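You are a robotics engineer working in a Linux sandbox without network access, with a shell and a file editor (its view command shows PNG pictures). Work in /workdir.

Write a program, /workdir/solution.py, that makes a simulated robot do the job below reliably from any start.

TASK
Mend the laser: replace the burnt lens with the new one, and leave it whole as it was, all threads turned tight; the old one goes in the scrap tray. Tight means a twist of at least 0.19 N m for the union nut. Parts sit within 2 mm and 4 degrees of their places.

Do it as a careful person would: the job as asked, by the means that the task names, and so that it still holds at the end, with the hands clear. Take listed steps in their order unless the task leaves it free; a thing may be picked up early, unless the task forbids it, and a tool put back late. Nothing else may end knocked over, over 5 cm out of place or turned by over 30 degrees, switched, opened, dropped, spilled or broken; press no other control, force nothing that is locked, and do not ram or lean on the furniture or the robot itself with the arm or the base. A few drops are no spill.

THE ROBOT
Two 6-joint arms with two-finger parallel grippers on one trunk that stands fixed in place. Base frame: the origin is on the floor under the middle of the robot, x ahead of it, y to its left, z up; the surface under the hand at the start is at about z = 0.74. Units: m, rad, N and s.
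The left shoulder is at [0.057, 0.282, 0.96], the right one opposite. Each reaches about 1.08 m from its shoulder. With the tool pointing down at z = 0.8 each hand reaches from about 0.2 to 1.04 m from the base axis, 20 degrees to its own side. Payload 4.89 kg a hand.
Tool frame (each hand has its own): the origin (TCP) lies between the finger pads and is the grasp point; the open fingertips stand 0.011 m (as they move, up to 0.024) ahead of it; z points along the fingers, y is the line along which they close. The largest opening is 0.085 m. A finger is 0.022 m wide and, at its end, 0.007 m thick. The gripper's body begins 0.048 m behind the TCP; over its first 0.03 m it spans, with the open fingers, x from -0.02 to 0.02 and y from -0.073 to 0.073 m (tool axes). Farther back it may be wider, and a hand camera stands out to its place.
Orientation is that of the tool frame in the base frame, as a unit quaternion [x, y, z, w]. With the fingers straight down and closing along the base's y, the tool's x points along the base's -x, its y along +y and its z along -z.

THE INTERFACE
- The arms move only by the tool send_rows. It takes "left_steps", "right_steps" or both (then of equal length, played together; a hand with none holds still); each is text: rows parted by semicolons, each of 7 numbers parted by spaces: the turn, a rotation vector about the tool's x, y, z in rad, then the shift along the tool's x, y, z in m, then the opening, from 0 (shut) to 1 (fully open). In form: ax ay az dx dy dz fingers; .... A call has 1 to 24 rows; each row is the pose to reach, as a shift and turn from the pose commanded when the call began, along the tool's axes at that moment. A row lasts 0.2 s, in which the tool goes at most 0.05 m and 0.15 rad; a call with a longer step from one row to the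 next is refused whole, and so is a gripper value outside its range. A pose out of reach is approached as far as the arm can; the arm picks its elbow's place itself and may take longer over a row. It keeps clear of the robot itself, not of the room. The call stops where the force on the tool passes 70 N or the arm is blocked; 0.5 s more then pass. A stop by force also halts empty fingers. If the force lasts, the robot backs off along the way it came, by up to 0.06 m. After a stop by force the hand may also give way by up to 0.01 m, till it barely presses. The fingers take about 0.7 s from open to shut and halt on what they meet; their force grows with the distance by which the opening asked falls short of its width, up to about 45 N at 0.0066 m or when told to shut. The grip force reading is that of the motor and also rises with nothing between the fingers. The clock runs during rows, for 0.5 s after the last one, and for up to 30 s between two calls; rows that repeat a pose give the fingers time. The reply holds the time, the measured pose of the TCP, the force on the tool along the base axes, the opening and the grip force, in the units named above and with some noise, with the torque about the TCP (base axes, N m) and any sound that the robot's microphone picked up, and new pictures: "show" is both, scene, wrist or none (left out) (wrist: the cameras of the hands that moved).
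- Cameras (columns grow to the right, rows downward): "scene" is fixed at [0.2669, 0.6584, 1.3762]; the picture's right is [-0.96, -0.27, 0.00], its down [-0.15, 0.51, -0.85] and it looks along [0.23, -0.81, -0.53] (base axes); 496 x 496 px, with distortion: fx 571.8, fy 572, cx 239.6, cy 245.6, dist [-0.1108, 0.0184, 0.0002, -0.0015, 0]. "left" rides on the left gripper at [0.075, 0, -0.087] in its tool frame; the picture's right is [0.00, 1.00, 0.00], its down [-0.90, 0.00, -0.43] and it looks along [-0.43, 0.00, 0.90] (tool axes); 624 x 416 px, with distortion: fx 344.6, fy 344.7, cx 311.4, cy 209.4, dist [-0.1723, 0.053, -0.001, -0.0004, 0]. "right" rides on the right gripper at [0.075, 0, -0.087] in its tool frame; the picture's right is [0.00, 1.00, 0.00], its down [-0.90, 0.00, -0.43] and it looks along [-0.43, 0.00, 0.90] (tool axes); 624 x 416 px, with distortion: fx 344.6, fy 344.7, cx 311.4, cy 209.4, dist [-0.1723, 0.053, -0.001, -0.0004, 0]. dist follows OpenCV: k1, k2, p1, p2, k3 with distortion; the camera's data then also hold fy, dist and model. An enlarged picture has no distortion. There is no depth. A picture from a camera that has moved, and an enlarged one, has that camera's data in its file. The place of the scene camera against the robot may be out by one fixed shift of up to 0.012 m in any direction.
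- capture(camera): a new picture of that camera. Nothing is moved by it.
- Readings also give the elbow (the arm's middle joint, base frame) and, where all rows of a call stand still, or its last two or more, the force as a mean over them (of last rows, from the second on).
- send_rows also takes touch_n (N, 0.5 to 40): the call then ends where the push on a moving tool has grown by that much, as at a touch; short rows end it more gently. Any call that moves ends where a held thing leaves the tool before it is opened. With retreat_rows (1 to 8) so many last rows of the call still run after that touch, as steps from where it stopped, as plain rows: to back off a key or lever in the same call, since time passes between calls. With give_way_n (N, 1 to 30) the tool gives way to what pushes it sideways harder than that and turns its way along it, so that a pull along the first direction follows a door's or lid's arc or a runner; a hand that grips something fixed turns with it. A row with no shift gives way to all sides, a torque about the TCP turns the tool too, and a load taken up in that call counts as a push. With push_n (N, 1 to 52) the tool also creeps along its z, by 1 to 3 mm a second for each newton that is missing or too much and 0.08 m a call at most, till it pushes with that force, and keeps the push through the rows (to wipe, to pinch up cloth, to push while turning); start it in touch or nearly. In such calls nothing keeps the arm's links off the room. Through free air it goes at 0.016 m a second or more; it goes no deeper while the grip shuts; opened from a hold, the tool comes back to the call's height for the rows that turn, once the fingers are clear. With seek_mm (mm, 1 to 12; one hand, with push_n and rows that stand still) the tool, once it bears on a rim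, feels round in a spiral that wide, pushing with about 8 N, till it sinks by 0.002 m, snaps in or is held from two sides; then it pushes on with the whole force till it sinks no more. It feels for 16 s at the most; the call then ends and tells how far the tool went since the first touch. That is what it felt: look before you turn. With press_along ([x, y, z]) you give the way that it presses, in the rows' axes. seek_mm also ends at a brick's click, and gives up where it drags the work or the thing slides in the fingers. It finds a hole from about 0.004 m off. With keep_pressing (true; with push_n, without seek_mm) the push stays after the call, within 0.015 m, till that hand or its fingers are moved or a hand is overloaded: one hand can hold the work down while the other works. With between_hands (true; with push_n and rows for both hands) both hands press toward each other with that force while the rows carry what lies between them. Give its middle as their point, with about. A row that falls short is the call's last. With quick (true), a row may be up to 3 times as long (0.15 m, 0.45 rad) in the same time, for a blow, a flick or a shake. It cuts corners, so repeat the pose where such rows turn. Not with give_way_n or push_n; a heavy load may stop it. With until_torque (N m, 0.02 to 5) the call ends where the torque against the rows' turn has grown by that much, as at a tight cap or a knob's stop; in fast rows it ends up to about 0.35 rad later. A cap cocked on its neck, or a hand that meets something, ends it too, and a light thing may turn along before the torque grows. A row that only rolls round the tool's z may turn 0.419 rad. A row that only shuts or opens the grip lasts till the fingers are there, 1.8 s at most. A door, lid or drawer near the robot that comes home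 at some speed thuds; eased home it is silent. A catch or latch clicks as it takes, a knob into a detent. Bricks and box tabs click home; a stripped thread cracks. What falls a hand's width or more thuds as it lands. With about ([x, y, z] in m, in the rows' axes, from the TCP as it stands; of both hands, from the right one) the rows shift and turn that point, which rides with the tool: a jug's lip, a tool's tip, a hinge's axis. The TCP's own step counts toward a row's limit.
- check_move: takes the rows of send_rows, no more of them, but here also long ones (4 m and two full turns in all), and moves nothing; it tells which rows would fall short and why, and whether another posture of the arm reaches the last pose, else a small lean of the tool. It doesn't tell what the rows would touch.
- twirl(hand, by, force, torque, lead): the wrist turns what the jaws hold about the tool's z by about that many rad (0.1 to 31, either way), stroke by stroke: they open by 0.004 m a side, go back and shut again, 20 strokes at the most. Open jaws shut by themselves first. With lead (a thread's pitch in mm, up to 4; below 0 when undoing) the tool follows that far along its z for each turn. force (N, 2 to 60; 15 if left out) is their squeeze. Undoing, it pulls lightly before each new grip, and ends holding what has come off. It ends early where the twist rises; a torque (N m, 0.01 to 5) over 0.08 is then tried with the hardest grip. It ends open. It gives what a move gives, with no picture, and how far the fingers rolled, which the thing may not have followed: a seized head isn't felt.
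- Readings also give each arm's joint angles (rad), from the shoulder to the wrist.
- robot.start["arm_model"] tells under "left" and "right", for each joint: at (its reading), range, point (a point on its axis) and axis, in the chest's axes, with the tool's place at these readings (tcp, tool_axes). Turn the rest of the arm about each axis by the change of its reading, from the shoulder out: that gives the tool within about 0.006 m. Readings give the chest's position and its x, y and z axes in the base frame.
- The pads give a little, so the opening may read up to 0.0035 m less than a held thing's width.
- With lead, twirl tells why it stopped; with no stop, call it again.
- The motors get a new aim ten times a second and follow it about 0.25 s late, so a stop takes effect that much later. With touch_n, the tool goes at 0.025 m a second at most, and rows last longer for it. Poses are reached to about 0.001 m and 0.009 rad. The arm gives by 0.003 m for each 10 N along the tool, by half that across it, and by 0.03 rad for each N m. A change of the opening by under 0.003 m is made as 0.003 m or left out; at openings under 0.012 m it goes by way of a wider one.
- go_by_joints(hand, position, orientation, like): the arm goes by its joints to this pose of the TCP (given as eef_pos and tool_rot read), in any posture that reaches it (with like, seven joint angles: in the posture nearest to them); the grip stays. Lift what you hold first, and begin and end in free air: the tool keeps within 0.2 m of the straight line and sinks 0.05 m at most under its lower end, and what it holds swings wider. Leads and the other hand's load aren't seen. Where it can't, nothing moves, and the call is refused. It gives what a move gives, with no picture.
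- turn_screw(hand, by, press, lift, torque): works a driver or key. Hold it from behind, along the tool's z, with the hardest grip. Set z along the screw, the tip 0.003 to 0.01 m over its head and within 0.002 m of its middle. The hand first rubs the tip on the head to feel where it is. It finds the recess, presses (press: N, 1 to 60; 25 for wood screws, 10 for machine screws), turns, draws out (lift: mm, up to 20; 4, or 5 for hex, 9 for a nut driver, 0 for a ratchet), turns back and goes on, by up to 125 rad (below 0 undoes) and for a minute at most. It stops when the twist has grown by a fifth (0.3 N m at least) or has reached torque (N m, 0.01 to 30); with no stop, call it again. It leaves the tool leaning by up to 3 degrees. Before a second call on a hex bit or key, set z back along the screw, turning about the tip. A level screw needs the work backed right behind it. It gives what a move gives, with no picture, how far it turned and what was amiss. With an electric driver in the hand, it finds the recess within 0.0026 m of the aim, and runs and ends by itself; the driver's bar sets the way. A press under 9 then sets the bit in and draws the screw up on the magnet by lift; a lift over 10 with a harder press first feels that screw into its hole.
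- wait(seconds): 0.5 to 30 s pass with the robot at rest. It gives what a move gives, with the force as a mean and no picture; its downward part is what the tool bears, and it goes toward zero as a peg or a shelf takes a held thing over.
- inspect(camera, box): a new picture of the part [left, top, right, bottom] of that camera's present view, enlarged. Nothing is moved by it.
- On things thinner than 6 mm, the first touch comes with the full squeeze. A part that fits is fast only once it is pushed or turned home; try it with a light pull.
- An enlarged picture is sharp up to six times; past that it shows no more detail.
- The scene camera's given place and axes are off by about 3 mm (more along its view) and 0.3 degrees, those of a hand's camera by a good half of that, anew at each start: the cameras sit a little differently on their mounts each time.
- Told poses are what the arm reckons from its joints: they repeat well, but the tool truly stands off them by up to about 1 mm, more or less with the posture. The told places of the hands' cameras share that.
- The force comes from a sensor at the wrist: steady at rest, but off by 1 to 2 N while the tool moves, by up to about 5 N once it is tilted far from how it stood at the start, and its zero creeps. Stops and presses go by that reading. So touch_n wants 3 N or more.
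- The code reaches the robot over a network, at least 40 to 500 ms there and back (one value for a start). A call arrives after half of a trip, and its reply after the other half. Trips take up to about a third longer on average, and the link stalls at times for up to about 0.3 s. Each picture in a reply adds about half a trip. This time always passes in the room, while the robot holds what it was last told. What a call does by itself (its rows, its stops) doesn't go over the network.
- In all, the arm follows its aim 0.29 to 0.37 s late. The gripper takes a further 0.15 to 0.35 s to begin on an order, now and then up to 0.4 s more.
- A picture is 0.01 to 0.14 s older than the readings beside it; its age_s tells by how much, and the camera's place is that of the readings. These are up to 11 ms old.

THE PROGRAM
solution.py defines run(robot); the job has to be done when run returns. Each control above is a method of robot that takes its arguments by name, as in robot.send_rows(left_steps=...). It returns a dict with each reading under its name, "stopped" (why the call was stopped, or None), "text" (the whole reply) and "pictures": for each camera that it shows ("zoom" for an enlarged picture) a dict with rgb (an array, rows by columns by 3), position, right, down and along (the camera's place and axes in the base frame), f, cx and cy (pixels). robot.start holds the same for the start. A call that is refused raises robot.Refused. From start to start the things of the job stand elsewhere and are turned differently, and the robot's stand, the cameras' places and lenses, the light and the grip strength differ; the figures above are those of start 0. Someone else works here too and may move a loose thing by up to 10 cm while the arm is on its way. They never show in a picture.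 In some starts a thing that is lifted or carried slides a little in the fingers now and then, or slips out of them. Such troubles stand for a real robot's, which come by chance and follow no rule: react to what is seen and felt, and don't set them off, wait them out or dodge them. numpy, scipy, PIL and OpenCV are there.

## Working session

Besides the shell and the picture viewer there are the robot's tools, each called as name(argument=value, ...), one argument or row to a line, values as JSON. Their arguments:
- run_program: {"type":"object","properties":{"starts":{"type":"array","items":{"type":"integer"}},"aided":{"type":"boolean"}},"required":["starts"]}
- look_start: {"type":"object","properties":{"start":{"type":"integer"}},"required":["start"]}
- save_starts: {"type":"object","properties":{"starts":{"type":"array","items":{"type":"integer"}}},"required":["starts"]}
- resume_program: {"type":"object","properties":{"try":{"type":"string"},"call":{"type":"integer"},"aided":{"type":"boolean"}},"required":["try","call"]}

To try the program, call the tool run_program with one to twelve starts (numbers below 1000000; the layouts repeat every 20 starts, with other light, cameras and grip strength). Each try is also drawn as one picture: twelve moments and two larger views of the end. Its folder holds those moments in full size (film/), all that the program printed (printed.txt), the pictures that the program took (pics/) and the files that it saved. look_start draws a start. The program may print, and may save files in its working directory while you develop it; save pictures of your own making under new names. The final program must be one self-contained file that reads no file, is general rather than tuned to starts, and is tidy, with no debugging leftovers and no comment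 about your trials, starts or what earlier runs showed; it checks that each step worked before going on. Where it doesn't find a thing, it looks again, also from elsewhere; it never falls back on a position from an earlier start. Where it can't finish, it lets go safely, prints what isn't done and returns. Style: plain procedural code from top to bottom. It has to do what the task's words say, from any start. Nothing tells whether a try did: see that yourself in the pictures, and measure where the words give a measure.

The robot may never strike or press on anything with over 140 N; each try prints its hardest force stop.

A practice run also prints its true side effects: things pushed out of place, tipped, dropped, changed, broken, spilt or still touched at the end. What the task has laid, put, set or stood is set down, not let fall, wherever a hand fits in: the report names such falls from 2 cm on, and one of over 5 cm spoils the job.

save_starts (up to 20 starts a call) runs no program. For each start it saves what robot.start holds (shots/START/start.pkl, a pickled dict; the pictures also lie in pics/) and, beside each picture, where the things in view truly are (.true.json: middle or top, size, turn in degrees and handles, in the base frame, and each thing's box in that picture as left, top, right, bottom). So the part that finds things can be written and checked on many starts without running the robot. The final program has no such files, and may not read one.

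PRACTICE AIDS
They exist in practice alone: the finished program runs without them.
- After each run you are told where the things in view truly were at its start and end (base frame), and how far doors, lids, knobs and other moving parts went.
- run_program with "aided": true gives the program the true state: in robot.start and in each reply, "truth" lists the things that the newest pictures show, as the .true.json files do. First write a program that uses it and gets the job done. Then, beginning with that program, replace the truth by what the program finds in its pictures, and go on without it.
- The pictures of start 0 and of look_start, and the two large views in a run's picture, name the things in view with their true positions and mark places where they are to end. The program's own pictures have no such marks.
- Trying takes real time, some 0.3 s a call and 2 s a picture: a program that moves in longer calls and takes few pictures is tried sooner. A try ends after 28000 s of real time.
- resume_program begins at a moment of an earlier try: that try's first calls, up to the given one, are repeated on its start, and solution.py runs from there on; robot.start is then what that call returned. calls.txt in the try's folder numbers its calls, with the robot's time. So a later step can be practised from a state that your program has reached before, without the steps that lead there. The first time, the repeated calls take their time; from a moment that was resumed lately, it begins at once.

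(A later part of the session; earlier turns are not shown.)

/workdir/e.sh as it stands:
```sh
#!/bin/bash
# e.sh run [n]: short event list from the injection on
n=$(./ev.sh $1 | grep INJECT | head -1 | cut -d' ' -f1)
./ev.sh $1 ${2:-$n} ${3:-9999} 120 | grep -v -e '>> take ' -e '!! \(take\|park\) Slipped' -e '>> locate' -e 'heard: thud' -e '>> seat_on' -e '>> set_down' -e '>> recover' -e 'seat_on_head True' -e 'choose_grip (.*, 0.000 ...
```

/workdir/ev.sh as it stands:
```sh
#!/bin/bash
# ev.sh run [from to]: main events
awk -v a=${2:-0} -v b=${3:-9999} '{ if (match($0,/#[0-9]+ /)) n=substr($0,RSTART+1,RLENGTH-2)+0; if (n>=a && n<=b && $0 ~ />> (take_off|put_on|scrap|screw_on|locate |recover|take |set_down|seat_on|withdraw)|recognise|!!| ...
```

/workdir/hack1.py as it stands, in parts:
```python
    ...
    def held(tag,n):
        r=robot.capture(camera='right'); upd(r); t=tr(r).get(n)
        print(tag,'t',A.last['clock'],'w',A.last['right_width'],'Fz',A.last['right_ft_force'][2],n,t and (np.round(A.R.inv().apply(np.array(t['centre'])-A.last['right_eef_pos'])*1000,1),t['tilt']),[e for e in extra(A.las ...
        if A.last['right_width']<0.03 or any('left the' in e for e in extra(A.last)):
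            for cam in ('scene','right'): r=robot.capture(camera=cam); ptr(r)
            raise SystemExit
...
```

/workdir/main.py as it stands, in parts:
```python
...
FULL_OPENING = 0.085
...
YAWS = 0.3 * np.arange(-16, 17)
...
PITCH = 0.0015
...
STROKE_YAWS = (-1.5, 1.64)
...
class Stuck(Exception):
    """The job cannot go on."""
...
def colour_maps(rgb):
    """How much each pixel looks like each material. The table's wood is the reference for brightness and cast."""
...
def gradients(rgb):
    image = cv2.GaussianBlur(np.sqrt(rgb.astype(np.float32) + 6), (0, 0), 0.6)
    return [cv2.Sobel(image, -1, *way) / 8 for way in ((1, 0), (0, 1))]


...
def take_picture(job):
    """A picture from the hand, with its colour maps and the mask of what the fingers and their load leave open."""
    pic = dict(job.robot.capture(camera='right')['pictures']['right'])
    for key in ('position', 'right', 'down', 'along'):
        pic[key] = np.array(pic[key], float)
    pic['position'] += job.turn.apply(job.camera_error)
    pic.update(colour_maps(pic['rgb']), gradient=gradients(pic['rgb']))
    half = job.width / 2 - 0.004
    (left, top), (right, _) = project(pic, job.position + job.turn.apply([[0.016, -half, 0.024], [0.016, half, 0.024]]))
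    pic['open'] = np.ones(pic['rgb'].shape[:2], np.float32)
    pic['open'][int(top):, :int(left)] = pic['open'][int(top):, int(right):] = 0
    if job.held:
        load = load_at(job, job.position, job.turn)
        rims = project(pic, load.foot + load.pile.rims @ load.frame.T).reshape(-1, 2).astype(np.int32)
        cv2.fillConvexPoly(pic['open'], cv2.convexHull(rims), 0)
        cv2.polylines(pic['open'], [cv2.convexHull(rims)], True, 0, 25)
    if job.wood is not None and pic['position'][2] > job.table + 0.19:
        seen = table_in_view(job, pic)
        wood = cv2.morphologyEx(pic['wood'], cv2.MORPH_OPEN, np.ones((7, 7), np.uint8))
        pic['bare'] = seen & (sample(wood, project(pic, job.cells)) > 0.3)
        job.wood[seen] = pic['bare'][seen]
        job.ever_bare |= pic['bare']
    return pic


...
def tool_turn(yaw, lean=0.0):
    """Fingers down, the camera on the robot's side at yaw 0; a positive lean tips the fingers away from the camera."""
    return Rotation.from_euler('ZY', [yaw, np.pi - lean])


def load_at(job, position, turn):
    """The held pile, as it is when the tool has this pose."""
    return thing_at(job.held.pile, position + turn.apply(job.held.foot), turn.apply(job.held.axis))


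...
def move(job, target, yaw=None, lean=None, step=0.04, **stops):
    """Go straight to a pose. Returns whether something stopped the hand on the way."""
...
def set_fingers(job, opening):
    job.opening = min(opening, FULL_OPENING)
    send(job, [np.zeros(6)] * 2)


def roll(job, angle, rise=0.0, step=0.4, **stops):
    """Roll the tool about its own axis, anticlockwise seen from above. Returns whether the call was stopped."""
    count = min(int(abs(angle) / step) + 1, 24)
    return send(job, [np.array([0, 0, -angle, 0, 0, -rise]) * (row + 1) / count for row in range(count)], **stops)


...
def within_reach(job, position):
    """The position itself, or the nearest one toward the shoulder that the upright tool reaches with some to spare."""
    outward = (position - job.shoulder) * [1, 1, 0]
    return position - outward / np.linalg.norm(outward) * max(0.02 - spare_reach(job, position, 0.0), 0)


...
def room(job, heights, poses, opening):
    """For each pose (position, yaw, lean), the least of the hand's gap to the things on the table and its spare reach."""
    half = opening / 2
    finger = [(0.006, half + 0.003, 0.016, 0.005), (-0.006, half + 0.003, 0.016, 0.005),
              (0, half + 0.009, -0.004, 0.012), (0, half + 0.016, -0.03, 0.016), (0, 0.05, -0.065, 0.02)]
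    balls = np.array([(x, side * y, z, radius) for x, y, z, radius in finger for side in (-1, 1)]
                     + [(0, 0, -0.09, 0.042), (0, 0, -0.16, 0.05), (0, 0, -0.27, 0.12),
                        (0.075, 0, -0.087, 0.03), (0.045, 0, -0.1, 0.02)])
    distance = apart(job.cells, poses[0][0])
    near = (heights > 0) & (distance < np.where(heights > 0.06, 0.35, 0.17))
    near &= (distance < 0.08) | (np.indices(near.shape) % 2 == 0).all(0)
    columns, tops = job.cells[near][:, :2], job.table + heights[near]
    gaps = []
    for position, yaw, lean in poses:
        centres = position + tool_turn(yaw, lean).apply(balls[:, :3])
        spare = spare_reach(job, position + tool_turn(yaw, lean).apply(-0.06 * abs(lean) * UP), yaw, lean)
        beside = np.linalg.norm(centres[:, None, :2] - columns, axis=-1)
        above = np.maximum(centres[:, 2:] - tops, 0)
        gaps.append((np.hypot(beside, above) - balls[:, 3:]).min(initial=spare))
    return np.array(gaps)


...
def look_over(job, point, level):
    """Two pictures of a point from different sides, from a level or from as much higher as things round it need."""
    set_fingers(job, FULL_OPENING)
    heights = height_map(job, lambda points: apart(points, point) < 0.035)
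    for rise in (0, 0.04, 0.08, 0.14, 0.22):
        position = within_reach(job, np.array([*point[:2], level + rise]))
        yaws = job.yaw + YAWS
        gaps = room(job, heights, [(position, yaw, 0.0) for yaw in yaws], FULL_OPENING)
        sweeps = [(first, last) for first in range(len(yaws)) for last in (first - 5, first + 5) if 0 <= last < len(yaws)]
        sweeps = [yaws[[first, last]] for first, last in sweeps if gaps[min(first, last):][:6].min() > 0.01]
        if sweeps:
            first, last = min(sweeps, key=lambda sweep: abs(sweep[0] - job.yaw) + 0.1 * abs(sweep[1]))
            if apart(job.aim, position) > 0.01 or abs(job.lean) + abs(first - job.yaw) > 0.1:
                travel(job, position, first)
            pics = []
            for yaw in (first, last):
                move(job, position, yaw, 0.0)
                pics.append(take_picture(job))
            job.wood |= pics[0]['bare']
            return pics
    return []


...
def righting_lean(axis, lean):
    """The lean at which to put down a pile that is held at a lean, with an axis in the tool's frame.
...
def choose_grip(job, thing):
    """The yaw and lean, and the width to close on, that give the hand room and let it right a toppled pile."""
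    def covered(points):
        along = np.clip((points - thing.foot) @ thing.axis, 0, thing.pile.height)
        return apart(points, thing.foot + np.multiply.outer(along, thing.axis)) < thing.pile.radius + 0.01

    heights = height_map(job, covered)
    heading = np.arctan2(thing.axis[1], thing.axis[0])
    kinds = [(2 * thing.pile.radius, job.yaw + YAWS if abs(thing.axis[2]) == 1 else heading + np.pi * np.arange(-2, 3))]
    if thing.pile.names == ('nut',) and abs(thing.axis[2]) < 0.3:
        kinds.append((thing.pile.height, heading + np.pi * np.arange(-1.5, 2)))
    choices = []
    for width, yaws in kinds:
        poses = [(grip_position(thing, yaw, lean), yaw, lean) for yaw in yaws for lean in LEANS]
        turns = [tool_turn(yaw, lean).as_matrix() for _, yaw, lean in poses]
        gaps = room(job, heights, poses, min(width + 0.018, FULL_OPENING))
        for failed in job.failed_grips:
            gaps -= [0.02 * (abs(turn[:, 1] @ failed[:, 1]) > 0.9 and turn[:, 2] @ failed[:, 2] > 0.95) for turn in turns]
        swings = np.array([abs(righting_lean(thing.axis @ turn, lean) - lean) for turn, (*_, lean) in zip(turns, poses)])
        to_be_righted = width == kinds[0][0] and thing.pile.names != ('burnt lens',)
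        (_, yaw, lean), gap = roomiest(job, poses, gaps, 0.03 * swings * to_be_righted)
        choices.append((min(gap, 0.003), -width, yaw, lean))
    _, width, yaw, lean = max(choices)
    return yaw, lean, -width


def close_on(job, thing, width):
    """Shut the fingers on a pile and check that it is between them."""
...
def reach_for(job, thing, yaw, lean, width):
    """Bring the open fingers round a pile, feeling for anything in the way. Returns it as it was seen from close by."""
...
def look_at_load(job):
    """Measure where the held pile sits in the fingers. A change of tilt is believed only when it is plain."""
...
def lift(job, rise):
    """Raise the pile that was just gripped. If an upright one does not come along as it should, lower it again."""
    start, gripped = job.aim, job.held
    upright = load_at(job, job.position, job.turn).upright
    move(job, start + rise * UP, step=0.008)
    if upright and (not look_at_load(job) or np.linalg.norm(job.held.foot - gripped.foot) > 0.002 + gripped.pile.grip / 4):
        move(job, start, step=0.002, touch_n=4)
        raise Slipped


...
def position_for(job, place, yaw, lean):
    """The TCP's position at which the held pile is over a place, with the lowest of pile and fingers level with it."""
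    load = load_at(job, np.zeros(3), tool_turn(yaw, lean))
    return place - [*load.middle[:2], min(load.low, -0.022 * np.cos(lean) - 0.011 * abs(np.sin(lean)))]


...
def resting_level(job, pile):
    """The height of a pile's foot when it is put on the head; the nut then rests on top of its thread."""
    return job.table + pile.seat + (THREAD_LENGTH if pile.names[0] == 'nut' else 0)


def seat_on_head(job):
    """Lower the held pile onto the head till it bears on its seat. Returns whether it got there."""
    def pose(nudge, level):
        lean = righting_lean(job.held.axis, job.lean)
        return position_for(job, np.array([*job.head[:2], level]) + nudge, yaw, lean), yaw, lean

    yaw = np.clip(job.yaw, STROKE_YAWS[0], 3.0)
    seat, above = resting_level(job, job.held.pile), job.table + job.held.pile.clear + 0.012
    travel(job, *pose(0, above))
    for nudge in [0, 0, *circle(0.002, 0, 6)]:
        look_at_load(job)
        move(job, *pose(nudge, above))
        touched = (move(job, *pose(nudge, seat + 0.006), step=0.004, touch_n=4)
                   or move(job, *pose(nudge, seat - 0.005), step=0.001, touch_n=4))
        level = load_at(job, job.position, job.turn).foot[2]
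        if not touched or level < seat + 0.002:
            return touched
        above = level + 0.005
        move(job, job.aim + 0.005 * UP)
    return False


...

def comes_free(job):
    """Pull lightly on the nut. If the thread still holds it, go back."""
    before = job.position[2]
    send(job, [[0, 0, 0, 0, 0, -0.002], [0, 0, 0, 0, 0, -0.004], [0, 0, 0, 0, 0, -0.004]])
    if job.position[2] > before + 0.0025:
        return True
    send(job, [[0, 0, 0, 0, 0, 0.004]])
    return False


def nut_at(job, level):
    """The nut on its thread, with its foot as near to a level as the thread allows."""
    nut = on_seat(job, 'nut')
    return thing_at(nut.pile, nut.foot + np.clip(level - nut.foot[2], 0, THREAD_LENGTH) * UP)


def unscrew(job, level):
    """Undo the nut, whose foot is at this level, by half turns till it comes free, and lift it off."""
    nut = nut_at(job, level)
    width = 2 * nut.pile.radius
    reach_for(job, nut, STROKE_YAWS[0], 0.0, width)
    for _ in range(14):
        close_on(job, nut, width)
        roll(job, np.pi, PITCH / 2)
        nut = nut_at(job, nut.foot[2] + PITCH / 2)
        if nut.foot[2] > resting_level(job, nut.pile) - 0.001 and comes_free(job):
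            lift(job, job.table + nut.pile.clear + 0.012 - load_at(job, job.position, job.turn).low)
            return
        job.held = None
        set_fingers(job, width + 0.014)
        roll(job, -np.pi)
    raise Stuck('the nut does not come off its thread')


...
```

run_program(
  starts=[3022,8005,8010,9011],
  aided=true,
)

```text
start 3022: the program ran to its end; ended at 768 s after 361 calls; force stops 0; side effects: none; picture: runs/025_start3022/film.png
truly, at the start (base frame, m): new lens middle [0.418, 0.096, 0.748], turned -71.0 degrees; outer cone middle [0.43, -0.035, 0.876], turned -90.0 degrees; union nut middle [0.43, -0.035, 0.839], turned -90.0 degrees; scrap tray top [0.5, -0.183, 0.744], turned 65.0 degrees; head leaflet middle [0.723, -0.049, 0.873], turned -96.0 degrees; scrap tray middle [0.5, -0.183, 0.752], turned -115.0 degrees; black sample mount middle [0.45, -0.3, 0.75], turned -90.0 degrees; sample box left lid wing middle [0.593, -0.398, 0.741], turned to 0.0 degrees (shut 90.0, open 0.0); sample box left back ear middle [0.499, -0.389, 0.741], turned to 0.0 degrees (shut 90.0, open 0.0); blue tray middle [0.505, 0.308, 0.757], turned -90.0 degrees; nozzle tip middle [0.355, 0.212, 0.756], turned 90.0 degrees; sample box left side middle [0.403, -0.389, 0.741], turned to 0.0 degrees (shut 90.0, open 0.0)
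truly, at the end (base frame, m): new lens middle [0.429, -0.035, 0.823], turned -70.0 degrees; inner cone middle [0.429, -0.035, 0.867], turned -142.0 degrees; outer cone middle [0.429, -0.035, 0.876], turned -142.0 degrees; union nut middle [0.43, -0.035, 0.839], turned -73.0 degrees; burnt lens middle [0.528, -0.181, 0.752], turned 29.0 degrees; scrap tray top [0.502, -0.184, 0.744], turned 65.0 degrees; scrap tray middle [0.502, -0.184, 0.752], turned -115.0 degrees; head leaflet middle [0.723, -0.049, 0.873], turned -96.0 degrees; nozzle tip middle [0.355, 0.212, 0.756], turned 90.0 degrees; black sample mount middle [0.45, -0.3, 0.75], turned -90.0 degrees; nozzle tip middle [0.305, 0.212, 0.756], turned 90.0 degrees; green sample mount middle [0.34, -0.3, 0.75], turned -90.0 degrees; nozzle tip middle [0.355, 0.262, 0.756], turned 90.0 degrees; nozzle tip middle [0.305, 0.262, 0.756], turned 90.0 degrees
truly, parts that move: sample box left lid wing turns from 90 (shut) to 0 (open) degrees: 0 at the start, 0 to 0 on the way, 0 at the end; sample box left back ear turns from 90 (shut) to 0 (open) degrees: 0 at the start, 0 to 0 on the way, 0 at the end; sample box left side turns from 90 (shut) to 0 (open) degrees: 0 at the start, 0 to 0 on the way, 0 at the end; sample box left front ear turns from 90 (shut) to 0 (open) degrees: 0 at the start, 0 to 0 on the way, 0 at the end; sample box back wall turns from 90 (shut) to 0 (open) degrees: -0 at the start, -0 to -0 on the way, -0 at the end; sample box lid turns from 90 (shut) to 0 (open) degrees: 0 at the start, 0 to 0 on the way, 0 at the end; sample box lid flap turns from 90 (shut) to 0 (open) degrees: 0 at the start, 0 to 0 on the way, 0 at the end
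The nut is on its seat and tight at 0.65 N m.
The laser is mended.

start 8005: the program ran to its end; ended at 1027 s after 603 calls; force stops 0; side effects: none; picture: runs/025_start8005/film.png
truly, at the start (base frame, m): new lens middle [0.342, -0.055, 0.748], turned -134.0 degrees; outer cone middle [0.43, 0.065, 0.876], turned -90.0 degrees; union nut middle [0.43, 0.065, 0.839], turned -90.0 degrees; scrap tray top [0.502, -0.073, 0.744], turned 81.0 degrees; head leaflet middle [0.704, 0.057, 0.873], turned -98.0 degrees; blue tray middle [0.505, 0.408, 0.757], turned -90.0 degrees; black sample mount middle [0.45, -0.2, 0.75], turned -90.0 degrees; sample box left back ear middle [0.499, -0.289, 0.741], turned to 0.0 degrees (shut 90.0, open 0.0); nozzle tip middle [0.355, 0.312, 0.756], turned 90.0 degrees; nozzle tip middle [0.355, 0.362, 0.756], turned 90.0 degrees; sample box left lid wing middle [0.593, -0.298, 0.741], turned to 0.0 degrees (shut 90.0, open 0.0); sample box left side middle [0.403, -0.289, 0.741], turned to 0.0 degrees (shut 90.0, open 0.0); scrap tray middle [0.502, -0.073, 0.752], turned -99.0 degrees; green sample mount middle [0.34, -0.2, 0.75], turned -90.0 degrees; sample box back wall middle [0.5, -0.4, 0.741], turned to -0.0 degrees (shut 90.0, open 0.0); nozzle tip middle [0.305, 0.312, 0.756], turned 90.0 degrees
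truly, at the end (base frame, m): inner cone middle [0.43, 0.065, 0.867], turned 18.0 degrees; outer cone middle [0.43, 0.065, 0.876], turned 24.0 degrees; union nut middle [0.43, 0.065, 0.839], turned 105.0 degrees; burnt lens middle [0.501, -0.073, 0.752], turned 48.0 degrees; scrap tray top [0.502, -0.073, 0.744], turned 81.0 degrees; scrap tray middle [0.502, -0.073, 0.752], turned -99.0 degrees; head leaflet middle [0.704, 0.057, 0.873], turned -98.0 degrees; nozzle tip middle [0.355, 0.312, 0.756], turned 90.0 degrees; blue tray middle [0.505, 0.408, 0.757], turned -90.0 degrees; black sample mount middle [0.45, -0.2, 0.75], turned -90.0 degrees; nozzle tip middle [0.305, 0.312, 0.756], turned 90.0 degrees; nozzle tip middle [0.355, 0.362, 0.756], turned 90.0 degrees; green sample mount middle [0.34, -0.2, 0.75], turned -90.0 degrees; nozzle tip middle [0.255, 0.312, 0.756], turned 90.0 degrees; nozzle tip middle [0.305, 0.362, 0.756], turned 90.0 degrees; nozzle tip middle [0.255, 0.362, 0.756], turned 90.0 degrees
truly, parts that move: sample box left back ear turns from 90 (shut) to 0 (open) degrees: 0 at the start, 0 to 0 on the way, 0 at the end; sample box left lid wing turns from 90 (shut) to 0 (open) degrees: 0 at the start, 0 to 0 on the way, 0 at the end; sample box left side turns from 90 (shut) to 0 (open) degrees: 0 at the start, 0 to 0 on the way, 0 at the end; sample box back wall turns from 90 (shut) to 0 (open) degrees: -0 at the start, -0 to -0 on the way, -0 at the end; sample box left front ear turns from 90 (shut) to 0 (open) degrees: 0 at the start, 0 to 0 on the way, 0 at the end; sample box front wall turns from 90 (shut) to 0 (open) degrees: -0 at the start, -0 to -0 on the way, -0 at the end; sample box wall top turns from 90 (shut) to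 0 (open) degrees: 0 at the start, 0 to 0 on the way, 0 at the end; sample box inner wall turns from 90 (shut) to 0 (open) degrees: 0 at the start, 0 to 0 on the way, 0 at the end
The nut is on its seat and tight at 0.55 N m.
The laser is mended.

start 8010: the program ran to its end; ended at 1021 s after 492 calls; force stops 0; side effects: none; picture: runs/025_start8010/film.png
truly, at the start (base frame, m): new lens middle [0.597, 0.034, 0.748], turned 78.0 degrees; outer cone middle [0.53, -0.085, 0.876], turned -90.0 degrees; union nut middle [0.53, -0.085, 0.839], turned -90.0 degrees; scrap tray top [0.639, -0.128, 0.744], turned 81.0 degrees; black sample mount middle [0.55, -0.35, 0.75], turned -90.0 degrees; nozzle tip middle [0.455, 0.162, 0.756], turned 90.0 degrees; nozzle tip middle [0.455, 0.212, 0.756], turned 90.0 degrees; scrap tray middle [0.639, -0.128, 0.752], turned -99.0 degrees; nozzle tip middle [0.405, 0.162, 0.756], turned 90.0 degrees; green sample mount middle [0.44, -0.35, 0.75], turned -90.0 degrees; blue tray middle [0.605, 0.258, 0.757], turned -90.0 degrees; sample box left back ear middle [0.599, -0.439, 0.741], turned to 0.0 degrees (shut 90.0, open 0.0); nozzle tip middle [0.405, 0.212, 0.756], turned 90.0 degrees; sample box left side middle [0.503, -0.439, 0.741], turned to 0.0 degrees (shut 90.0, open 0.0); nozzle tip middle [0.355, 0.162, 0.756], turned 90.0 degrees; sample box left lid wing middle [0.693, -0.448, 0.741], turned to 0.0 degrees (shut 90.0, open 0.0)
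truly, at the end (base frame, m): new lens middle [0.53, -0.085, 0.823], turned 78.0 degrees; inner cone middle [0.53, -0.085, 0.867], turned 172.0 degrees; outer cone middle [0.531, -0.085, 0.876], turned 4.0 degrees; union nut middle [0.53, -0.085, 0.839], turned 103.0 degrees; burnt lens middle [0.638, -0.128, 0.752], turned -73.0 degrees; scrap tray top [0.639, -0.128, 0.744], turned 81.0 degrees; scrap tray middle [0.639, -0.128, 0.752], turned -99.0 degrees; nozzle tip middle [0.455, 0.162, 0.756], turned 90.0 degrees; head leaflet middle [0.866, -0.098, 0.873], turned -93.0 degrees; black sample mount middle [0.55, -0.35, 0.75], turned -90.0 degrees; nozzle tip middle [0.405, 0.162, 0.756], turned 90.0 degrees; green sample mount middle [0.44, -0.35, 0.75], turned -90.0 degrees; nozzle tip middle [0.455, 0.212, 0.756], turned 90.0 degrees; nozzle tip middle [0.405, 0.212, 0.756], turned 90.0 degrees
truly, parts that move: sample box left back ear turns from 90 (shut) to 0 (open) degrees: 0 at the start, 0 to 0 on the way, 0 at the end; sample box left side turns from 90 (shut) to 0 (open) degrees: 0 at the start, 0 to 0 on the way, 0 at the end; sample box left lid wing turns from 90 (shut) to 0 (open) degrees: 0 at the start, 0 to 0 on the way, 0 at the end; sample box left front ear turns from 90 (shut) to 0 (open) degrees: 0 at the start, 0 to 0 on the way, 0 at the end; sample box back wall turns from 90 (shut) to 0 (open) degrees: -0 at the start, -0 to -0 on the way, -0 at the end; sample box lid turns from 90 (shut) to 0 (open) degrees: 0 at the start, 0 to 0 on the way, 0 at the end
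The nut is on its seat and tight at 0.41 N m.
The laser is mended.

start 9011: the program ran to its end; ended at 587 s after 337 calls; force stops 0; side effects: none; picture: runs/025_start9011/film.png
truly, at the start (base frame, m): new lens middle [0.62, 0.089, 0.748], turned 39.0 degrees; outer cone middle [0.53, 0.065, 0.876], turned -90.0 degrees; union nut middle [0.53, 0.065, 0.839], turned -90.0 degrees; scrap tray top [0.651, -0.093, 0.744], turned 100.0 degrees; black sample mount middle [0.55, -0.2, 0.75], turned -90.0 degrees; green sample mount middle [0.44, -0.2, 0.75], turned -90.0 degrees; sample box left side middle [0.503, -0.289, 0.741], turned to 0.0 degrees (shut 90.0, open 0.0); scrap tray middle [0.651, -0.093, 0.752], turned -80.0 degrees; sample box left back ear middle [0.599, -0.289, 0.741], turned to 0.0 degrees (shut 90.0, open 0.0); sample box left front ear middle [0.406, -0.289, 0.741], turned to 0.0 degrees (shut 90.0, open 0.0); nozzle tip middle [0.455, 0.312, 0.756], turned 90.0 degrees; blue tray middle [0.605, 0.408, 0.757], turned -90.0 degrees; nozzle tip middle [0.455, 0.362, 0.756], turned 90.0 degrees; sample box left lid wing middle [0.693, -0.298, 0.741], turned to 0.0 degrees (shut 90.0, open 0.0); nozzle tip middle [0.405, 0.312, 0.756], turned 90.0 degrees; nozzle tip middle [0.405, 0.362, 0.756], turned 90.0 degrees
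truly, at the end (base frame, m): new lens middle [0.53, 0.065, 0.823], turned -70.0 degrees; inner cone middle [0.53, 0.065, 0.867], turned -73.0 degrees; outer cone middle [0.53, 0.065, 0.876], turned -73.0 degrees; union nut middle [0.53, 0.065, 0.839], turned 99.0 degrees; burnt lens middle [0.649, -0.094, 0.752], turned -150.0 degrees; scrap tray top [0.651, -0.093, 0.744], turned 100.0 degrees; scrap tray middle [0.651, -0.093, 0.752], turned -80.0 degrees; head leaflet middle [0.848, 0.076, 0.873], turned -84.0 degrees; nozzle tip middle [0.455, 0.312, 0.756], turned 90.0 degrees; black sample mount middle [0.55, -0.2, 0.75], turned -90.0 degrees; nozzle tip middle [0.405, 0.312, 0.756], turned 90.0 degrees; green sample mount middle [0.44, -0.2, 0.75], turned -90.0 degrees; nozzle tip middle [0.455, 0.362, 0.756], turned 90.0 degrees; nozzle tip middle [0.355, 0.312, 0.756], turned 90.0 degrees; nozzle tip middle [0.405, 0.362, 0.756], turned 90.0 degrees; nozzle tip middle [0.355, 0.362, 0.756], turned 90.0 degrees
truly, parts that move: sample box left side turns from 90 (shut) to 0 (open) degrees: 0 at the start, 0 to 0 on the way, 0 at the end; sample box left back ear turns from 90 (shut) to 0 (open) degrees: 0 at the start, 0 to 0 on the way, 0 at the end; sample box left front ear turns from 90 (shut) to 0 (open) degrees: 0 at the start, 0 to 0 on the way, 0 at the end; sample box left lid wing turns from 90 (shut) to 0 (open) degrees: 0 at the start, 0 to 0 on the way, 0 at the end; sample box lid turns from 90 (shut) to 0 (open) degrees: 0 at the start, 0 to 0 on the way, 0 at the end; sample box back wall turns from 90 (shut) to 0 (open) degrees: -0 at the start, -0 to -0 on the way, -0 at the end; sample box lid flap turns from 90 (shut) to 0 (open)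 degrees: 0 at the start, 0 to 0 on the way, 0 at the end
The nut is on its seat and tight at 0.55 N m.
The laser is mended.
```

```bash
cd /workdir; cp main.py v/main_v4.py; echo 3022; ./e.sh 025_start3022 128 215; echo 8010; ./e.sh 025_start8010 200 430 | grep -v 'n[0-9] <' | cut -c1-90
```

```text
3022
135 n1 None m0.000 pic26
145 n18 <burnt [ 472. -117.1 757.9] tilt 53 hd 139> m0.127 pic29
151 !! reach_for Slipped 
161 n1 None m0.000 pic33
169 n18 <burnt [ 472.1 -116.8 757.3] tilt 51 hd 140> m0.131 pic35
169 choose_grip (2.445, 0.375, 0.044)
200 n18 None m0.000 pic40
210 n18 <burnt [ 527.7 -180.9 759. ] tilt 180> m0.174 pic43
210 >> put_on (new lens)
8010
219 n285 <seal [595.7 40.4 739.5] tilt 0> m0.187 pic42
224 !! reach_for Slipped 
234 n4 None m0.000 pic46
241 n285 None m0.000 pic48
251 n285 <seal [551.6 97.7 738.9] tilt 0> m0.203 pic51
284 n183 <outer [409.7 33.7 762.5] tilt 121 hd 113> m0.177 pic59
291 n84 None m0.000 pic61
298 n84 <powder+inner [451.3 2.4 762.6] tilt 95 hd 138> m0.158 pic63
298 choose_grip (-0.730, 0.750, 0.044)
324 n183 <powder+inner [596.9 39. 739.4] tilt 0> m0.183 pic67
357 n33 <outer [409.6 34.1 762.9] tilt 122 hd 113> m0.182 pic75
357 choose_grip (1.980, -0.750, 0.044)
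383 n33 <outer [584.8 42.3 738.9] tilt 0> m0.215 pic78
407 >> put_on (nut)
414 n18 <nut [416. -80.2 739.7] tilt 0> m0.244 pic85
```

```bash
cd /workdir && grep -n "def unscrew" -A24 v/main_v2.py; awk 'length>120 {print FILENAME": "FNR": "length}' main.py; python3 -m pyflakes main.py 2>&1 | head; python3 -m pycodestyle --max-line-length=120 main.py 2>&1 | head -5
```

```text
691:def unscrew(job):
692-    """Undo the nut by half turns till it can be lifted, and keep hold of it."""
693-    seat = job.head + PARTS['nut']['seat'] * UP
694-    for stroke in range(14):
695-        close_on(job, 'nut', seat + min(stroke * PITCH / 2, THREAD_LENGTH) * UP)
696-        roll(job, np.pi, PITCH / 2)
697-        if stroke >= 4 and comes_free(job):
698-            return
699-        job.held = None
700-        set_fingers(job, 0.072)
701-        roll(job, -np.pi)
702-    raise Stuck('the nut does not come off its thread')
703-
704-
705-def screw_on(job):
706-    """Run the nut that rests on its thread down by half turns, then tighten it. Returns the twist reached."""
707-    foot = job.head + (PARTS['nut']['seat'] + THREAD_LENGTH) * UP
708-    for _ in range(14):
709-        job.held = None
710-        set_fingers(job, 0.072)
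711-        roll(job, STROKE_YAWS[1] - job.yaw)
712-        move(job, foot + PARTS['nut']['hold'] * UP, STROKE_YAWS[1], 0.0)
713-        zero = job.twist
714-        close_on(job, 'nut', foot)
715-        send(job, [[0, 0, 0, 0, 0, 0.001]])
main.py: 498: 122
main.py: 606: 122
main.py: 761: 122
main.py: 762: 121
main.py: 820: 123
python3.13: No module named pyflakes
python3.13: No module named pycodestyle
```

```bash
cd /workdir && python3 - <<'EOF'
s=open('main.py').read()
def rep(a,b):
    global s
    assert s.count(a)>=1,a
    s=s.replace(a,b)
def between(a,b): return s[s.index(a):s.index(b)]
rep('''def comes_free(job):
    """Pull lightly on the nut. If the thread still holds it, go back."""
''','''def comes_free(job, nut):
    """Pull lightly on the nut if it is near the top of its thread. If the thread still holds it, go back."""
    if nut.foot[2] < resting_level(job, nut.pile) - 0.001:
        return False
''')
rep(between("    reach_for(job, nut, STROKE_YAWS[0], 0.0, width)\n","    raise Stuck('the nut does not come off its thread')"),'''    close_on(job, reach_for(job, nut, STROKE_YAWS[0], 0.0, width), width)
    for stroke in range(15):
        if comes_free(job, nut):
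            lift(job, job.table + nut.pile.clear + 0.012 - load_at(job, job.position, job.turn).low)
            return
        if stroke:
            job.held = None
            set_fingers(job, width + 0.014)
            roll(job, -np.pi)
            close_on(job, nut, width)
        roll(job, np.pi, PITCH / 2)
        nut = nut_at(job, nut.foot[2] + PITCH / 2)
''')
rep('''"""For each pose (position, yaw, lean), the least of the hand's gap to the things on the table and its spare reach."""''',
    '''"""For each pose (position, yaw, lean), the hand's gap to the things on the table, or its spare reach if less."""''')
rep(between("    for rise in (0, 0.04, 0.08, 0.14, 0.22):","            first, last = min(sweeps"),'''    yaws = job.yaw + YAWS
    for rise in (0, 0.04, 0.08, 0.14, 0.22):
        position = within_reach(job, np.array([*point[:2], level + rise]))
        gaps = room(job, heights, [(position, yaw, 0.0) for yaw in yaws], FULL_OPENING)
        sweeps = [yaws[[index, index + 5]][::way] for index in range(len(yaws) - 5) for way in (1, -1)
                  if gaps[index:index + 6].min() > 0.01]
        if sweeps:
''')
rep(between("        for failed in job.failed_grips:","        to_be_righted ="),'''        for failed in job.failed_grips:
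            gaps -= 0.02 * (abs(frames[:, :, 1] @ failed[:, 1]) > 0.9) * (frames[:, :, 2] @ failed[:, 2] > 0.95)
        swings = np.array([abs(righting_lean(thing.axis @ frame, lean) - lean)
                           for frame, (_, _, lean) in zip(frames, poses)])
''')
rep("        turns = [tool_turn(yaw, lean).as_matrix() for _, yaw, lean in poses]\n","        frames = np.array([tool_turn(yaw, lean).as_matrix() for _, yaw, lean in poses])\n")
rep("""    if upright and (not look_at_load(job) or np.linalg.norm(job.held.foot - gripped.foot) > 0.002 + gripped.pile.grip / 4):
""","""    if upright and not (look_at_load(job) and np.linalg.norm(job.held.foot - gripped.foot) < most_slide):
""")
rep("""    upright = load_at(job, job.position, job.turn).upright
    move(job, start + rise""","""    upright, most_slide = load_at(job, job.position, job.turn).upright, 0.002 + gripped.pile.grip / 4
    move(job, start + rise""")
rep('''    """Lower the held pile onto the head till it bears on its seat. Returns whether it got there."""
    def pose(nudge, level):
        lean = righting_lean(job.held.axis, job.lean)
        return position_for(job, np.array([*job.head[:2], level]) + nudge, yaw, lean), yaw, lean

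    yaw = np.clip(job.yaw, STROKE_YAWS[0], 3.0)
''','''    """Lower the held pile onto the head till it bears on its seat. Returns whether it got there."""
    def pose(nudge, level):
        yaw, lean = np.clip(job.yaw, STROKE_YAWS[0], 3.0), righting_lean(job.held.axis, job.lean)
        return position_for(job, np.array([*job.head[:2], level]) + nudge, yaw, lean), yaw, lean

''')
rep("pic.update(colour_maps(pic['rgb']), gradient=gradients(pic['rgb']))","pic.update(colour_maps(pic['rgb']), gradient=gradients(pic['rgb']), bare=False)")
open('main.py','w').write(s)
EOF
awk 'length>120 {print FNR": "length}' main.py; python3 -c "import main"; wc -l main.py
```

```text
1117 main.py
```

run_program(
  starts=[1026,1027,1033,6034],
  aided=true,
)

```text
start 1026: the program ran to its end; ended at 730 s after 400 calls; force stops 0; side effects: none; picture: runs/026_start1026/film.png
truly, at the start (base frame, m): new lens middle [0.639, 0.133, 0.748], turned -102.0 degrees; outer cone middle [0.53, 0.065, 0.876], turned -90.0 degrees; union nut middle [0.53, 0.065, 0.839], turned -90.0 degrees; scrap tray top [0.51, -0.074, 0.744], turned 80.0 degrees; blue tray middle [0.605, 0.408, 0.757], turned -90.0 degrees; nozzle tip middle [0.455, 0.362, 0.756], turned 90.0 degrees; nozzle tip middle [0.455, 0.312, 0.756], turned 90.0 degrees; nozzle tip middle [0.405, 0.362, 0.756], turned 90.0 degrees; nozzle tip middle [0.405, 0.312, 0.756], turned 90.0 degrees; black sample mount middle [0.55, -0.2, 0.75], turned -90.0 degrees; head leaflet middle [0.85, 0.054, 0.873], turned -75.0 degrees; scrap tray middle [0.51, -0.074, 0.752], turned -100.0 degrees; green sample mount middle [0.44, -0.2, 0.75], turned -90.0 degrees; nozzle tip middle [0.355, 0.362, 0.756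], turned 90.0 degrees; sample box left side middle [0.503, -0.289, 0.741], turned to 0.0 degrees (shut 90.0, open 0.0); nozzle tip middle [0.355, 0.312, 0.756], turned 90.0 degrees
truly, at the end (base frame, m): new lens middle [0.53, 0.065, 0.823], turned -96.0 degrees; inner cone middle [0.53, 0.066, 0.867], turned -89.0 degrees; outer cone middle [0.53, 0.066, 0.876], turned -88.0 degrees; union nut middle [0.53, 0.065, 0.839], turned -75.0 degrees; burnt lens middle [0.51, -0.073, 0.752], turned -97.0 degrees; scrap tray top [0.51, -0.074, 0.744], turned 80.0 degrees; scrap tray middle [0.51, -0.074, 0.752], turned -100.0 degrees; head leaflet middle [0.85, 0.054, 0.873], turned -75.0 degrees; nozzle tip middle [0.455, 0.312, 0.756], turned 90.0 degrees; nozzle tip middle [0.455, 0.362, 0.756], turned 90.0 degrees; nozzle tip middle [0.405, 0.362, 0.756], turned 90.0 degrees; black sample mount middle [0.55, -0.2, 0.75], turned -90.0 degrees; nozzle tip middle [0.405, 0.312, 0.756], turned 90.0 degrees; nozzle tip middle [0.355, 0.362, 0.756], turned 90.0 degrees; green sample mount middle [0.44, -0.2, 0.75], turned -90.0 degrees; blue tray middle [0.605, 0.408, 0.757], turned -90.0 degrees
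truly, parts that move: sample box left side turns from 90 (shut) to 0 (open) degrees: 0 at the start, 0 to 0 on the way, 0 at the end; sample box left back ear turns from 90 (shut) to 0 (open) degrees: 0 at the start, 0 to 0 on the way, 0 at the end; sample box left front ear turns from 90 (shut) to 0 (open) degrees: 0 at the start, 0 to 0 on the way, 0 at the end; sample box left lid wing turns from 90 (shut) to 0 (open) degrees: 0 at the start, 0 to 0 on the way, 0 at the end; sample box back wall turns from 90 (shut) to 0 (open) degrees: -0 at the start, -0 to -0 on the way, -0 at the end; sample box front wall turns from 90 (shut) to 0 (open) degrees: -0 at the start, -0 to -0 on the way, -0 at the end
The nut is on its seat and tight at 0.45 N m.
The laser is mended.

start 1027: the program ran to its end; ended at 1329 s after 823 calls; force stops 0; side effects: none; picture: runs/026_start1027/film.png
truly, at the start (base frame, m): new lens middle [0.809, -0.054, 0.748], turned 102.0 degrees; outer cone middle [0.78, 0.065, 0.876], turned -90.0 degrees; union nut middle [0.78, 0.065, 0.839], turned -90.0 degrees; scrap tray top [0.906, -0.086, 0.744], turned 91.0 degrees; sample box left front ear middle [0.656, -0.289, 0.741], turned to 0.0 degrees (shut 90.0, open 0.0); sample box inner wall middle [0.612, -0.4, 0.741], turned to 0.0 degrees (shut 90.0, open 0.0); green sample mount middle [0.69, -0.2, 0.75], turned -90.0 degrees; sample box wall top middle [0.634, -0.4, 0.741], turned to 0.0 degrees (shut 90.0, open 0.0); sample box front wall middle [0.657, -0.4, 0.741], turned to -0.0 degrees (shut 90.0, open 0.0); sample box left side middle [0.753, -0.289, 0.741], turned to 0.0 degrees (shut 90.0, open 0.0); nozzle tip middle [0.605, 0.312, 0.756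], turned 90.0 degrees; nozzle tip middle [0.655, 0.312, 0.756], turned 90.0 degrees; nozzle tip middle [0.605, 0.362, 0.756], turned 90.0 degrees; sample box middle [0.753, -0.4, 0.741], turned -90.0 degrees; nozzle tip middle [0.655, 0.362, 0.756], turned 90.0 degrees; nozzle tip middle [0.705, 0.312, 0.756], turned 90.0 degrees
truly, at the end (base frame, m): new lens middle [0.78, 0.065, 0.823], turned 102.0 degrees; seal ring middle [0.78, 0.065, 0.834], turned -91.0 degrees; powder ring middle [0.78, 0.065, 0.845], turned -142.0 degrees; inner cone middle [0.78, 0.065, 0.867], turned -158.0 degrees; outer cone middle [0.917, -0.049, 0.758], turned -115.0 degrees; union nut middle [0.94, -0.063, 0.768], turned 54.0 degrees; burnt lens middle [0.95, -0.187, 0.752], turned 170.0 degrees; scrap tray top [0.955, -0.187, 0.744], turned 101.0 degrees; green sample mount middle [0.69, -0.2, 0.75], turned -90.0 degrees; black sample mount middle [0.8, -0.2, 0.75], turned -90.0 degrees; sample box left side middle [0.753, -0.289, 0.741], turned to 0.0 degrees (shut 90.0, open 0.0); sample box left front ear middle [0.656, -0.289, 0.741], turned to 0.0 degrees (shut 90.0, open 0.0); sample box left back ear middle [0.849, -0.289, 0.741], turned to 0.0 degrees (shut 90.0, open 0.0); scrap tray middle [0.955, -0.187, 0.752], turned -79.0 degrees; sample box middle [0.753, -0.4, 0.741], turned -90.0 degrees; sample box left lid wing middle [0.943, -0.298, 0.741], turned to 0.0 degrees (shut 90.0, open 0.0)
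truly, parts that move: sample box left front ear turns from 90 (shut) to 0 (open) degrees: 0 at the start, 0 to 0 on the way, 0 at the end; sample box inner wall turns from 90 (shut) to 0 (open) degrees: 0 at the start, 0 to 0 on the way, 0 at the end; sample box wall top turns from 90 (shut) to 0 (open) degrees: 0 at the start, 0 to 0 on the way, 0 at the end; sample box front wall turns from 90 (shut) to 0 (open) degrees: -0 at the start, -0 to -0 on the way, -0 at the end; sample box left side turns from 90 (shut) to 0 (open) degrees: 0 at the start, 0 to 0 on the way, 0 at the end; sample box right front ear turns from 90 (shut) to 0 (open) degrees: 0 at the start, 0 to 0 on the way, 0 at the end; sample box left back ear turns from 90 (shut) to 0 (open) degrees: 0 at the start, 0 to 0 on the way, 0 at the end; sample box left lid wing turns from 90 (shut) to 0 (open) degrees: 0 at the start, 0 to 0 on the way, 0 at the end
Stopped: the outer cone was not found. Not done: put the rings and cones back; put the nut back; tighten the nut.

start 1033: the program ran to its end; ended at 789 s after 440 calls; force stops 0; side effects: hd nut on the floor; picture: runs/026_start1033/film.png
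truly, at the start (base frame, m): new lens middle [0.359, 0.138, 0.748], turned -152.0 degrees; outer cone middle [0.48, 0.065, 0.876], turned -90.0 degrees; union nut middle [0.48, 0.065, 0.839], turned -90.0 degrees; scrap tray top [0.593, -0.087, 0.744], turned 69.0 degrees; head leaflet middle [0.808, 0.087, 0.873], turned -88.0 degrees; blue tray middle [0.555, 0.408, 0.757], turned -90.0 degrees; black sample mount middle [0.5, -0.2, 0.75], turned -90.0 degrees; sample box left back ear middle [0.549, -0.289, 0.741], turned to 0.0 degrees (shut 90.0, open 0.0); sample box left lid wing middle [0.643, -0.298, 0.741], turned to 0.0 degrees (shut 90.0, open 0.0); scrap tray middle [0.593, -0.087, 0.752], turned -111.0 degrees; sample box left side middle [0.453, -0.289, 0.741], turned to 0.0 degrees (shut 90.0, open 0.0); nozzle tip middle [0.405, 0.312, 0.756], turned 90.0 degrees; nozzle tip middle [0.405, 0.362, 0.756], turned 90.0 degrees; sample box back wall middle [0.55, -0.4, 0.741], turned to -0.0 degrees (shut 90.0, open 0.0); sample box lid middle [0.641, -0.4, 0.741], turned to 0.0 degrees (shut 90.0, open 0.0)
truly, at the end (base frame, m): new lens middle [0.48, 0.065, 0.823], turned -153.0 degrees; seal ring middle [0.48, 0.065, 0.834], turned -90.0 degrees; powder ring middle [0.48, 0.065, 0.845], turned -90.0 degrees; inner cone middle [0.48, 0.065, 0.867], turned -90.0 degrees; outer cone middle [0.48, 0.065, 0.876], turned -90.0 degrees; union nut middle [0.934, -0.056, 0.028], turned -17.0 degrees; burnt lens middle [0.592, -0.088, 0.752], turned 13.0 degrees; scrap tray top [0.593, -0.087, 0.744], turned 69.0 degrees; green sample mount middle [0.39, -0.2, 0.75], turned -90.0 degrees; black sample mount middle [0.5, -0.2, 0.75], turned -90.0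 degrees; sample box left side middle [0.453, -0.289, 0.741], turned to 0.0 degrees (shut 90.0, open 0.0); scrap tray middle [0.593, -0.087, 0.752], turned -111.0 degrees; sample box left front ear middle [0.356, -0.289, 0.741], turned to 0.0 degrees (shut 90.0, open 0.0); sample box left back ear middle [0.549, -0.289, 0.741], turned to 0.0 degrees (shut 90.0, open 0.0); nozzle tip middle [0.405, 0.362, 0.756], turned 90.0 degrees; blue tray middle [0.555, 0.408, 0.757], turned -90.0 degrees
truly, parts that move: sample box left back ear turns from 90 (shut) to 0 (open) degrees: 0 at the start, 0 to 0 on the way, 0 at the end; sample box left lid wing turns from 90 (shut) to 0 (open) degrees: 0 at the start, 0 to 0 on the way, 0 at the end; sample box left side turns from 90 (shut) to 0 (open) degrees: 0 at the start, 0 to 0 on the way, 0 at the end; sample box back wall turns from 90 (shut) to 0 (open) degrees: -0 at the start, -0 to -0 on the way, -0 at the end; sample box lid turns from 90 (shut) to 0 (open) degrees: 0 at the start, 0 to 0 on the way, 0 at the end; sample box left front ear turns from 90 (shut) to 0 (open) degrees: 0 at the start, 0 to 0 on the way, 0 at the end; sample box lid flap turns from 90 (shut) to 0 (open) degrees: 0 at the start, 0 to 0 on the way, 0 at the end; sample box front wall turns from 90 (shut) to 0 (open) degrees: -0 at the start, -0 to -0 on the way, -0 at the end
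Stopped: the nut was not found. Not done: put the nut back; tighten the nut.

start 6034: the program ran to its end; ended at 637 s after 375 calls; force stops 0; side effects: none; picture: runs/026_start6034/film.png
truly, at the start (base frame, m): new lens middle [0.467, 0.149, 0.748], turned 4.0 degrees; outer cone middle [0.43, 0.015, 0.876], turned -90.0 degrees; union nut middle [0.43, 0.015, 0.839], turned -90.0 degrees; scrap tray top [0.507, -0.143, 0.744], turned 85.0 degrees; black sample mount middle [0.45, -0.25, 0.75], turned -90.0 degrees; blue tray middle [0.505, 0.358, 0.757], turned -90.0 degrees; scrap tray middle [0.507, -0.143, 0.752], turned -95.0 degrees; sample box left back ear middle [0.499, -0.339, 0.741], turned to 0.0 degrees (shut 90.0, open 0.0); sample box left lid wing middle [0.593, -0.348, 0.741], turned to 0.0 degrees (shut 90.0, open 0.0); sample box left side middle [0.403, -0.339, 0.741], turned to 0.0 degrees (shut 90.0, open 0.0); green sample mount middle [0.34, -0.25, 0.75], turned -90.0 degrees; nozzle tip middle [0.355, 0.312, 0.756], turned 90.0 degrees; nozzle tip middle [0.355, 0.262, 0.756], turned 90.0 degrees; head leaflet middle [0.756, 0.024, 0.873], turned -93.0 degrees; sample box back wall middle [0.5, -0.45, 0.741], turned to -0.0 degrees (shut 90.0, open 0.0); sample box left front ear middle [0.306, -0.339, 0.741], turned to 0.0 degrees (shut 90.0, open 0.0)
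truly, at the end (base frame, m): new lens middle [0.43, 0.015, 0.823], turned 4.0 degrees; inner cone middle [0.431, 0.015, 0.867], turned -74.0 degrees; outer cone middle [0.431, 0.015, 0.876], turned -74.0 degrees; union nut middle [0.43, 0.015, 0.839], turned 100.0 degrees; burnt lens middle [0.506, -0.151, 0.752], turned -167.0 degrees; scrap tray top [0.507, -0.143, 0.744], turned 85.0 degrees; scrap tray middle [0.507, -0.143, 0.752], turned -95.0 degrees; head leaflet middle [0.756, 0.024, 0.873], turned -93.0 degrees; nozzle tip middle [0.355, 0.262, 0.756], turned 90.0 degrees; black sample mount middle [0.45, -0.25, 0.75], turned -90.0 degrees; nozzle tip middle [0.305, 0.262, 0.756], turned 90.0 degrees; green sample mount middle [0.34, -0.25, 0.75], turned -90.0 degrees; blue tray middle [0.505, 0.358, 0.757], turned -90.0 degrees; nozzle tip middle [0.255, 0.262, 0.756], turned 90.0 degrees; nozzle tip middle [0.355, 0.312, 0.756], turned 90.0 degrees; nozzle tip middle [0.305, 0.312, 0.756], turned 90.0 degrees
truly, parts that move: sample box left back ear turns from 90 (shut) to 0 (open) degrees: 0 at the start, 0 to 0 on the way, 0 at the end; sample box left lid wing turns from 90 (shut) to 0 (open) degrees: 0 at the start, 0 to 0 on the way, 0 at the end; sample box left side turns from 90 (shut) to 0 (open) degrees: 0 at the start, 0 to 0 on the way, 0 at the end; sample box back wall turns from 90 (shut) to 0 (open) degrees: -0 at the start, -0 to -0 on the way, -0 at the end; sample box left front ear turns from 90 (shut) to 0 (open) degrees: 0 at the start, 0 to 0 on the way, 0 at the end; sample box lid turns from 90 (shut) to 0 (open) degrees: 0 at the start, 0 to 0 on the way, 0 at the end; sample box lid flap turns from 90 (shut) to 0 (open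) degrees: 0 at the start, 0 to 0 on the way, 0 at the end
The nut is on its seat and tight at 0.44 N m.
The laser is mended.
```

```bash
cd /workdir; ./ev.sh 026_start1027 70 330 130 | grep -v -e '>> take ' -e '!! \(take\|park\) Slipped' -e '>> locate' -e '>> recover' -e 'choose_grip (.*, 0.000' | sed 's/<< //; s/recognise //; s/ hd 0>/>/; s/merit /m/; s/foot //' | head -50; grep -o 'tray([^)]*)' runs/026_start1027/log.txt | uniq | grep -v None | uniq | head -8 | tr '\n' ' '
```

```text
77 >> set_down [665.3 69.1 739.8] 1.941 0.003
77 INJECT nut 0 row 0
78 !! set_down Slipped 
89 n1 None m0.000 pic16
89 >> take_off (seal ring, powder ring, inner cone, outer cone)
94 !! reach_for Slipped 
105 n4 None m0.000 pic19
105 >> scrap (burnt lens)
109  w 0.0851 g 0.0 heard: thud
110 n1 None m0.000 pic21
120 n18 <burnt [872.1 55.2 765. ] tilt 128 hd -29> m0.127 pic24
123  w 0.0621 g 0.1 right hand out of reach, approached as far as the arm can: row 3 (row 3: joint 3 at its end (1 is at the shoul
124  w 0.0621 g 0.0 right hand out of reach, approached as far as the arm can: row 2 (row 2: joint 3 at its end (1 is at the shoul
126  w 0.0621 g 0.1 right hand out of reach, approached as far as the arm can: row 2 (row 2: joint 3 at its end (1 is at the shoul
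127  w 0.0621 g 0.0 right hand out of reach, approached as far as the arm can: row 7 (row 7: joint 3 at its end (1 is at the shoul
131  w 0.0704 g 0.0 right hand out of reach, approached as far as the arm can: row 1 (row 1: joint 3 at its end (1 is at the shoul
140 n1 None m0.000 pic28
147 n18 <burnt [872. 55.1 764.8] tilt 130 hd -29> m0.127 pic30
147 choose_grip (-0.499, 0.375, 0.044)
151 !! reach_for Slipped 
163 n1 None m0.000 pic34
170 n18 <burnt [875.6 53.1 768.1] tilt 180> m0.157 pic36
170 choose_grip (-1.502, -0.375, 0.044)
172  w 0.0623 g 0.1 right hand out of reach, approached as far as the arm can: row 3 (row 3: joint 3 at its end (1 is at the shoul
173  w 0.0623 g 0.1 right hand out of reach, approached as far as the arm can: row 1 (row 1: joint 3 at its end (1 is at the shoul
175  w 0.0623 g 0.1 right hand out of reach, approached as far as the arm can: row 1 (row 1: joint 3 at its end (1 is at the shoul
176  w 0.0623 g 0.0 right hand out of reach, approached as far as the arm can: row 7 (row 7: joint 3 at its end (1 is at the shoul
177  w 0.0623 g 0.1 right hand out of reach, approached as far as the arm can: row 3 (row 3: joint 3 at its end (1 is at the shoul
178  w 0.0623 g 0.0 right hand out of reach, approached as far as the arm can: row 5 (row 5: joint 3 at its end (1 is at the shoul
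182  w 0.0699 g 0.1 right hand out of reach, approached as far as the arm can: row 1 (row 1: joint 3 at its end (1 is at the shoul
191 n1 None m0.000 pic40
198 n18 <burnt [875. 52.4 768.9] tilt 180> m0.156 pic42
198 choose_grip (-1.499, -0.750, 0.044)
200  w 0.0621 g 0.0 right hand out of reach, approached as far as the arm can: row 2 (row 2: joint 3 at its end (1 is at the shoul
201  w 0.0621 g 0.0 right hand out of reach, approached as far as the arm can: row 1 (row 1: joint 3 at its end (1 is at the shoul
203  w 0.0621 g 0.0 right hand out of reach, approached as far as the arm can: row 1 (row 1: joint 3 at its end (1 is at the shoul
204  w 0.0621 g 0.1 right hand out of reach, approached as far as the arm can: row 6 (row 6: joint 3 at its end (1 is at the shoul
205  w 0.0621 g 0.1 right hand out of reach, approached as far as the arm can: row 5 (row 5: joint 3 at its end (1 is at the shoul
206  w 0.0621 g 0.0 right hand out of reach, approached as far as the arm can: row 4 (row 4: joint 3 at its end (1 is at the shoul
207  w 0.0621 g 0.1 right hand out of reach, approached as far as the arm can: row 4 (row 4: joint 3 at its end (1 is at the shoul
211  w 0.0699 g 0.0 right hand out of reach, approached as far as the arm can: row 1 (row 1: joint 3 at its end (1 is at the shoul
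220 n1 None m0.000 pic46
227 n18 <burnt [875. 53.2 768.5] tilt 180> m0.165 pic48
227 choose_grip (0.599, 0.375, 0.044)
240 >> set_down [ 952.3 -187.9 743.8] -0.299 0.375
259 n18 <burnt [ 950.3 -187.5 759.5] tilt 180> m0.198 pic54
259 >> put_on (new lens)
267 n18 <new [809.8 -54.6 739.3] tilt 0> m0.191 pic56
277 >> seat_on_head 
283 seat_on_head True
tray(906, -86, 740, 0) tray(955, -187, 740, 0) 
```

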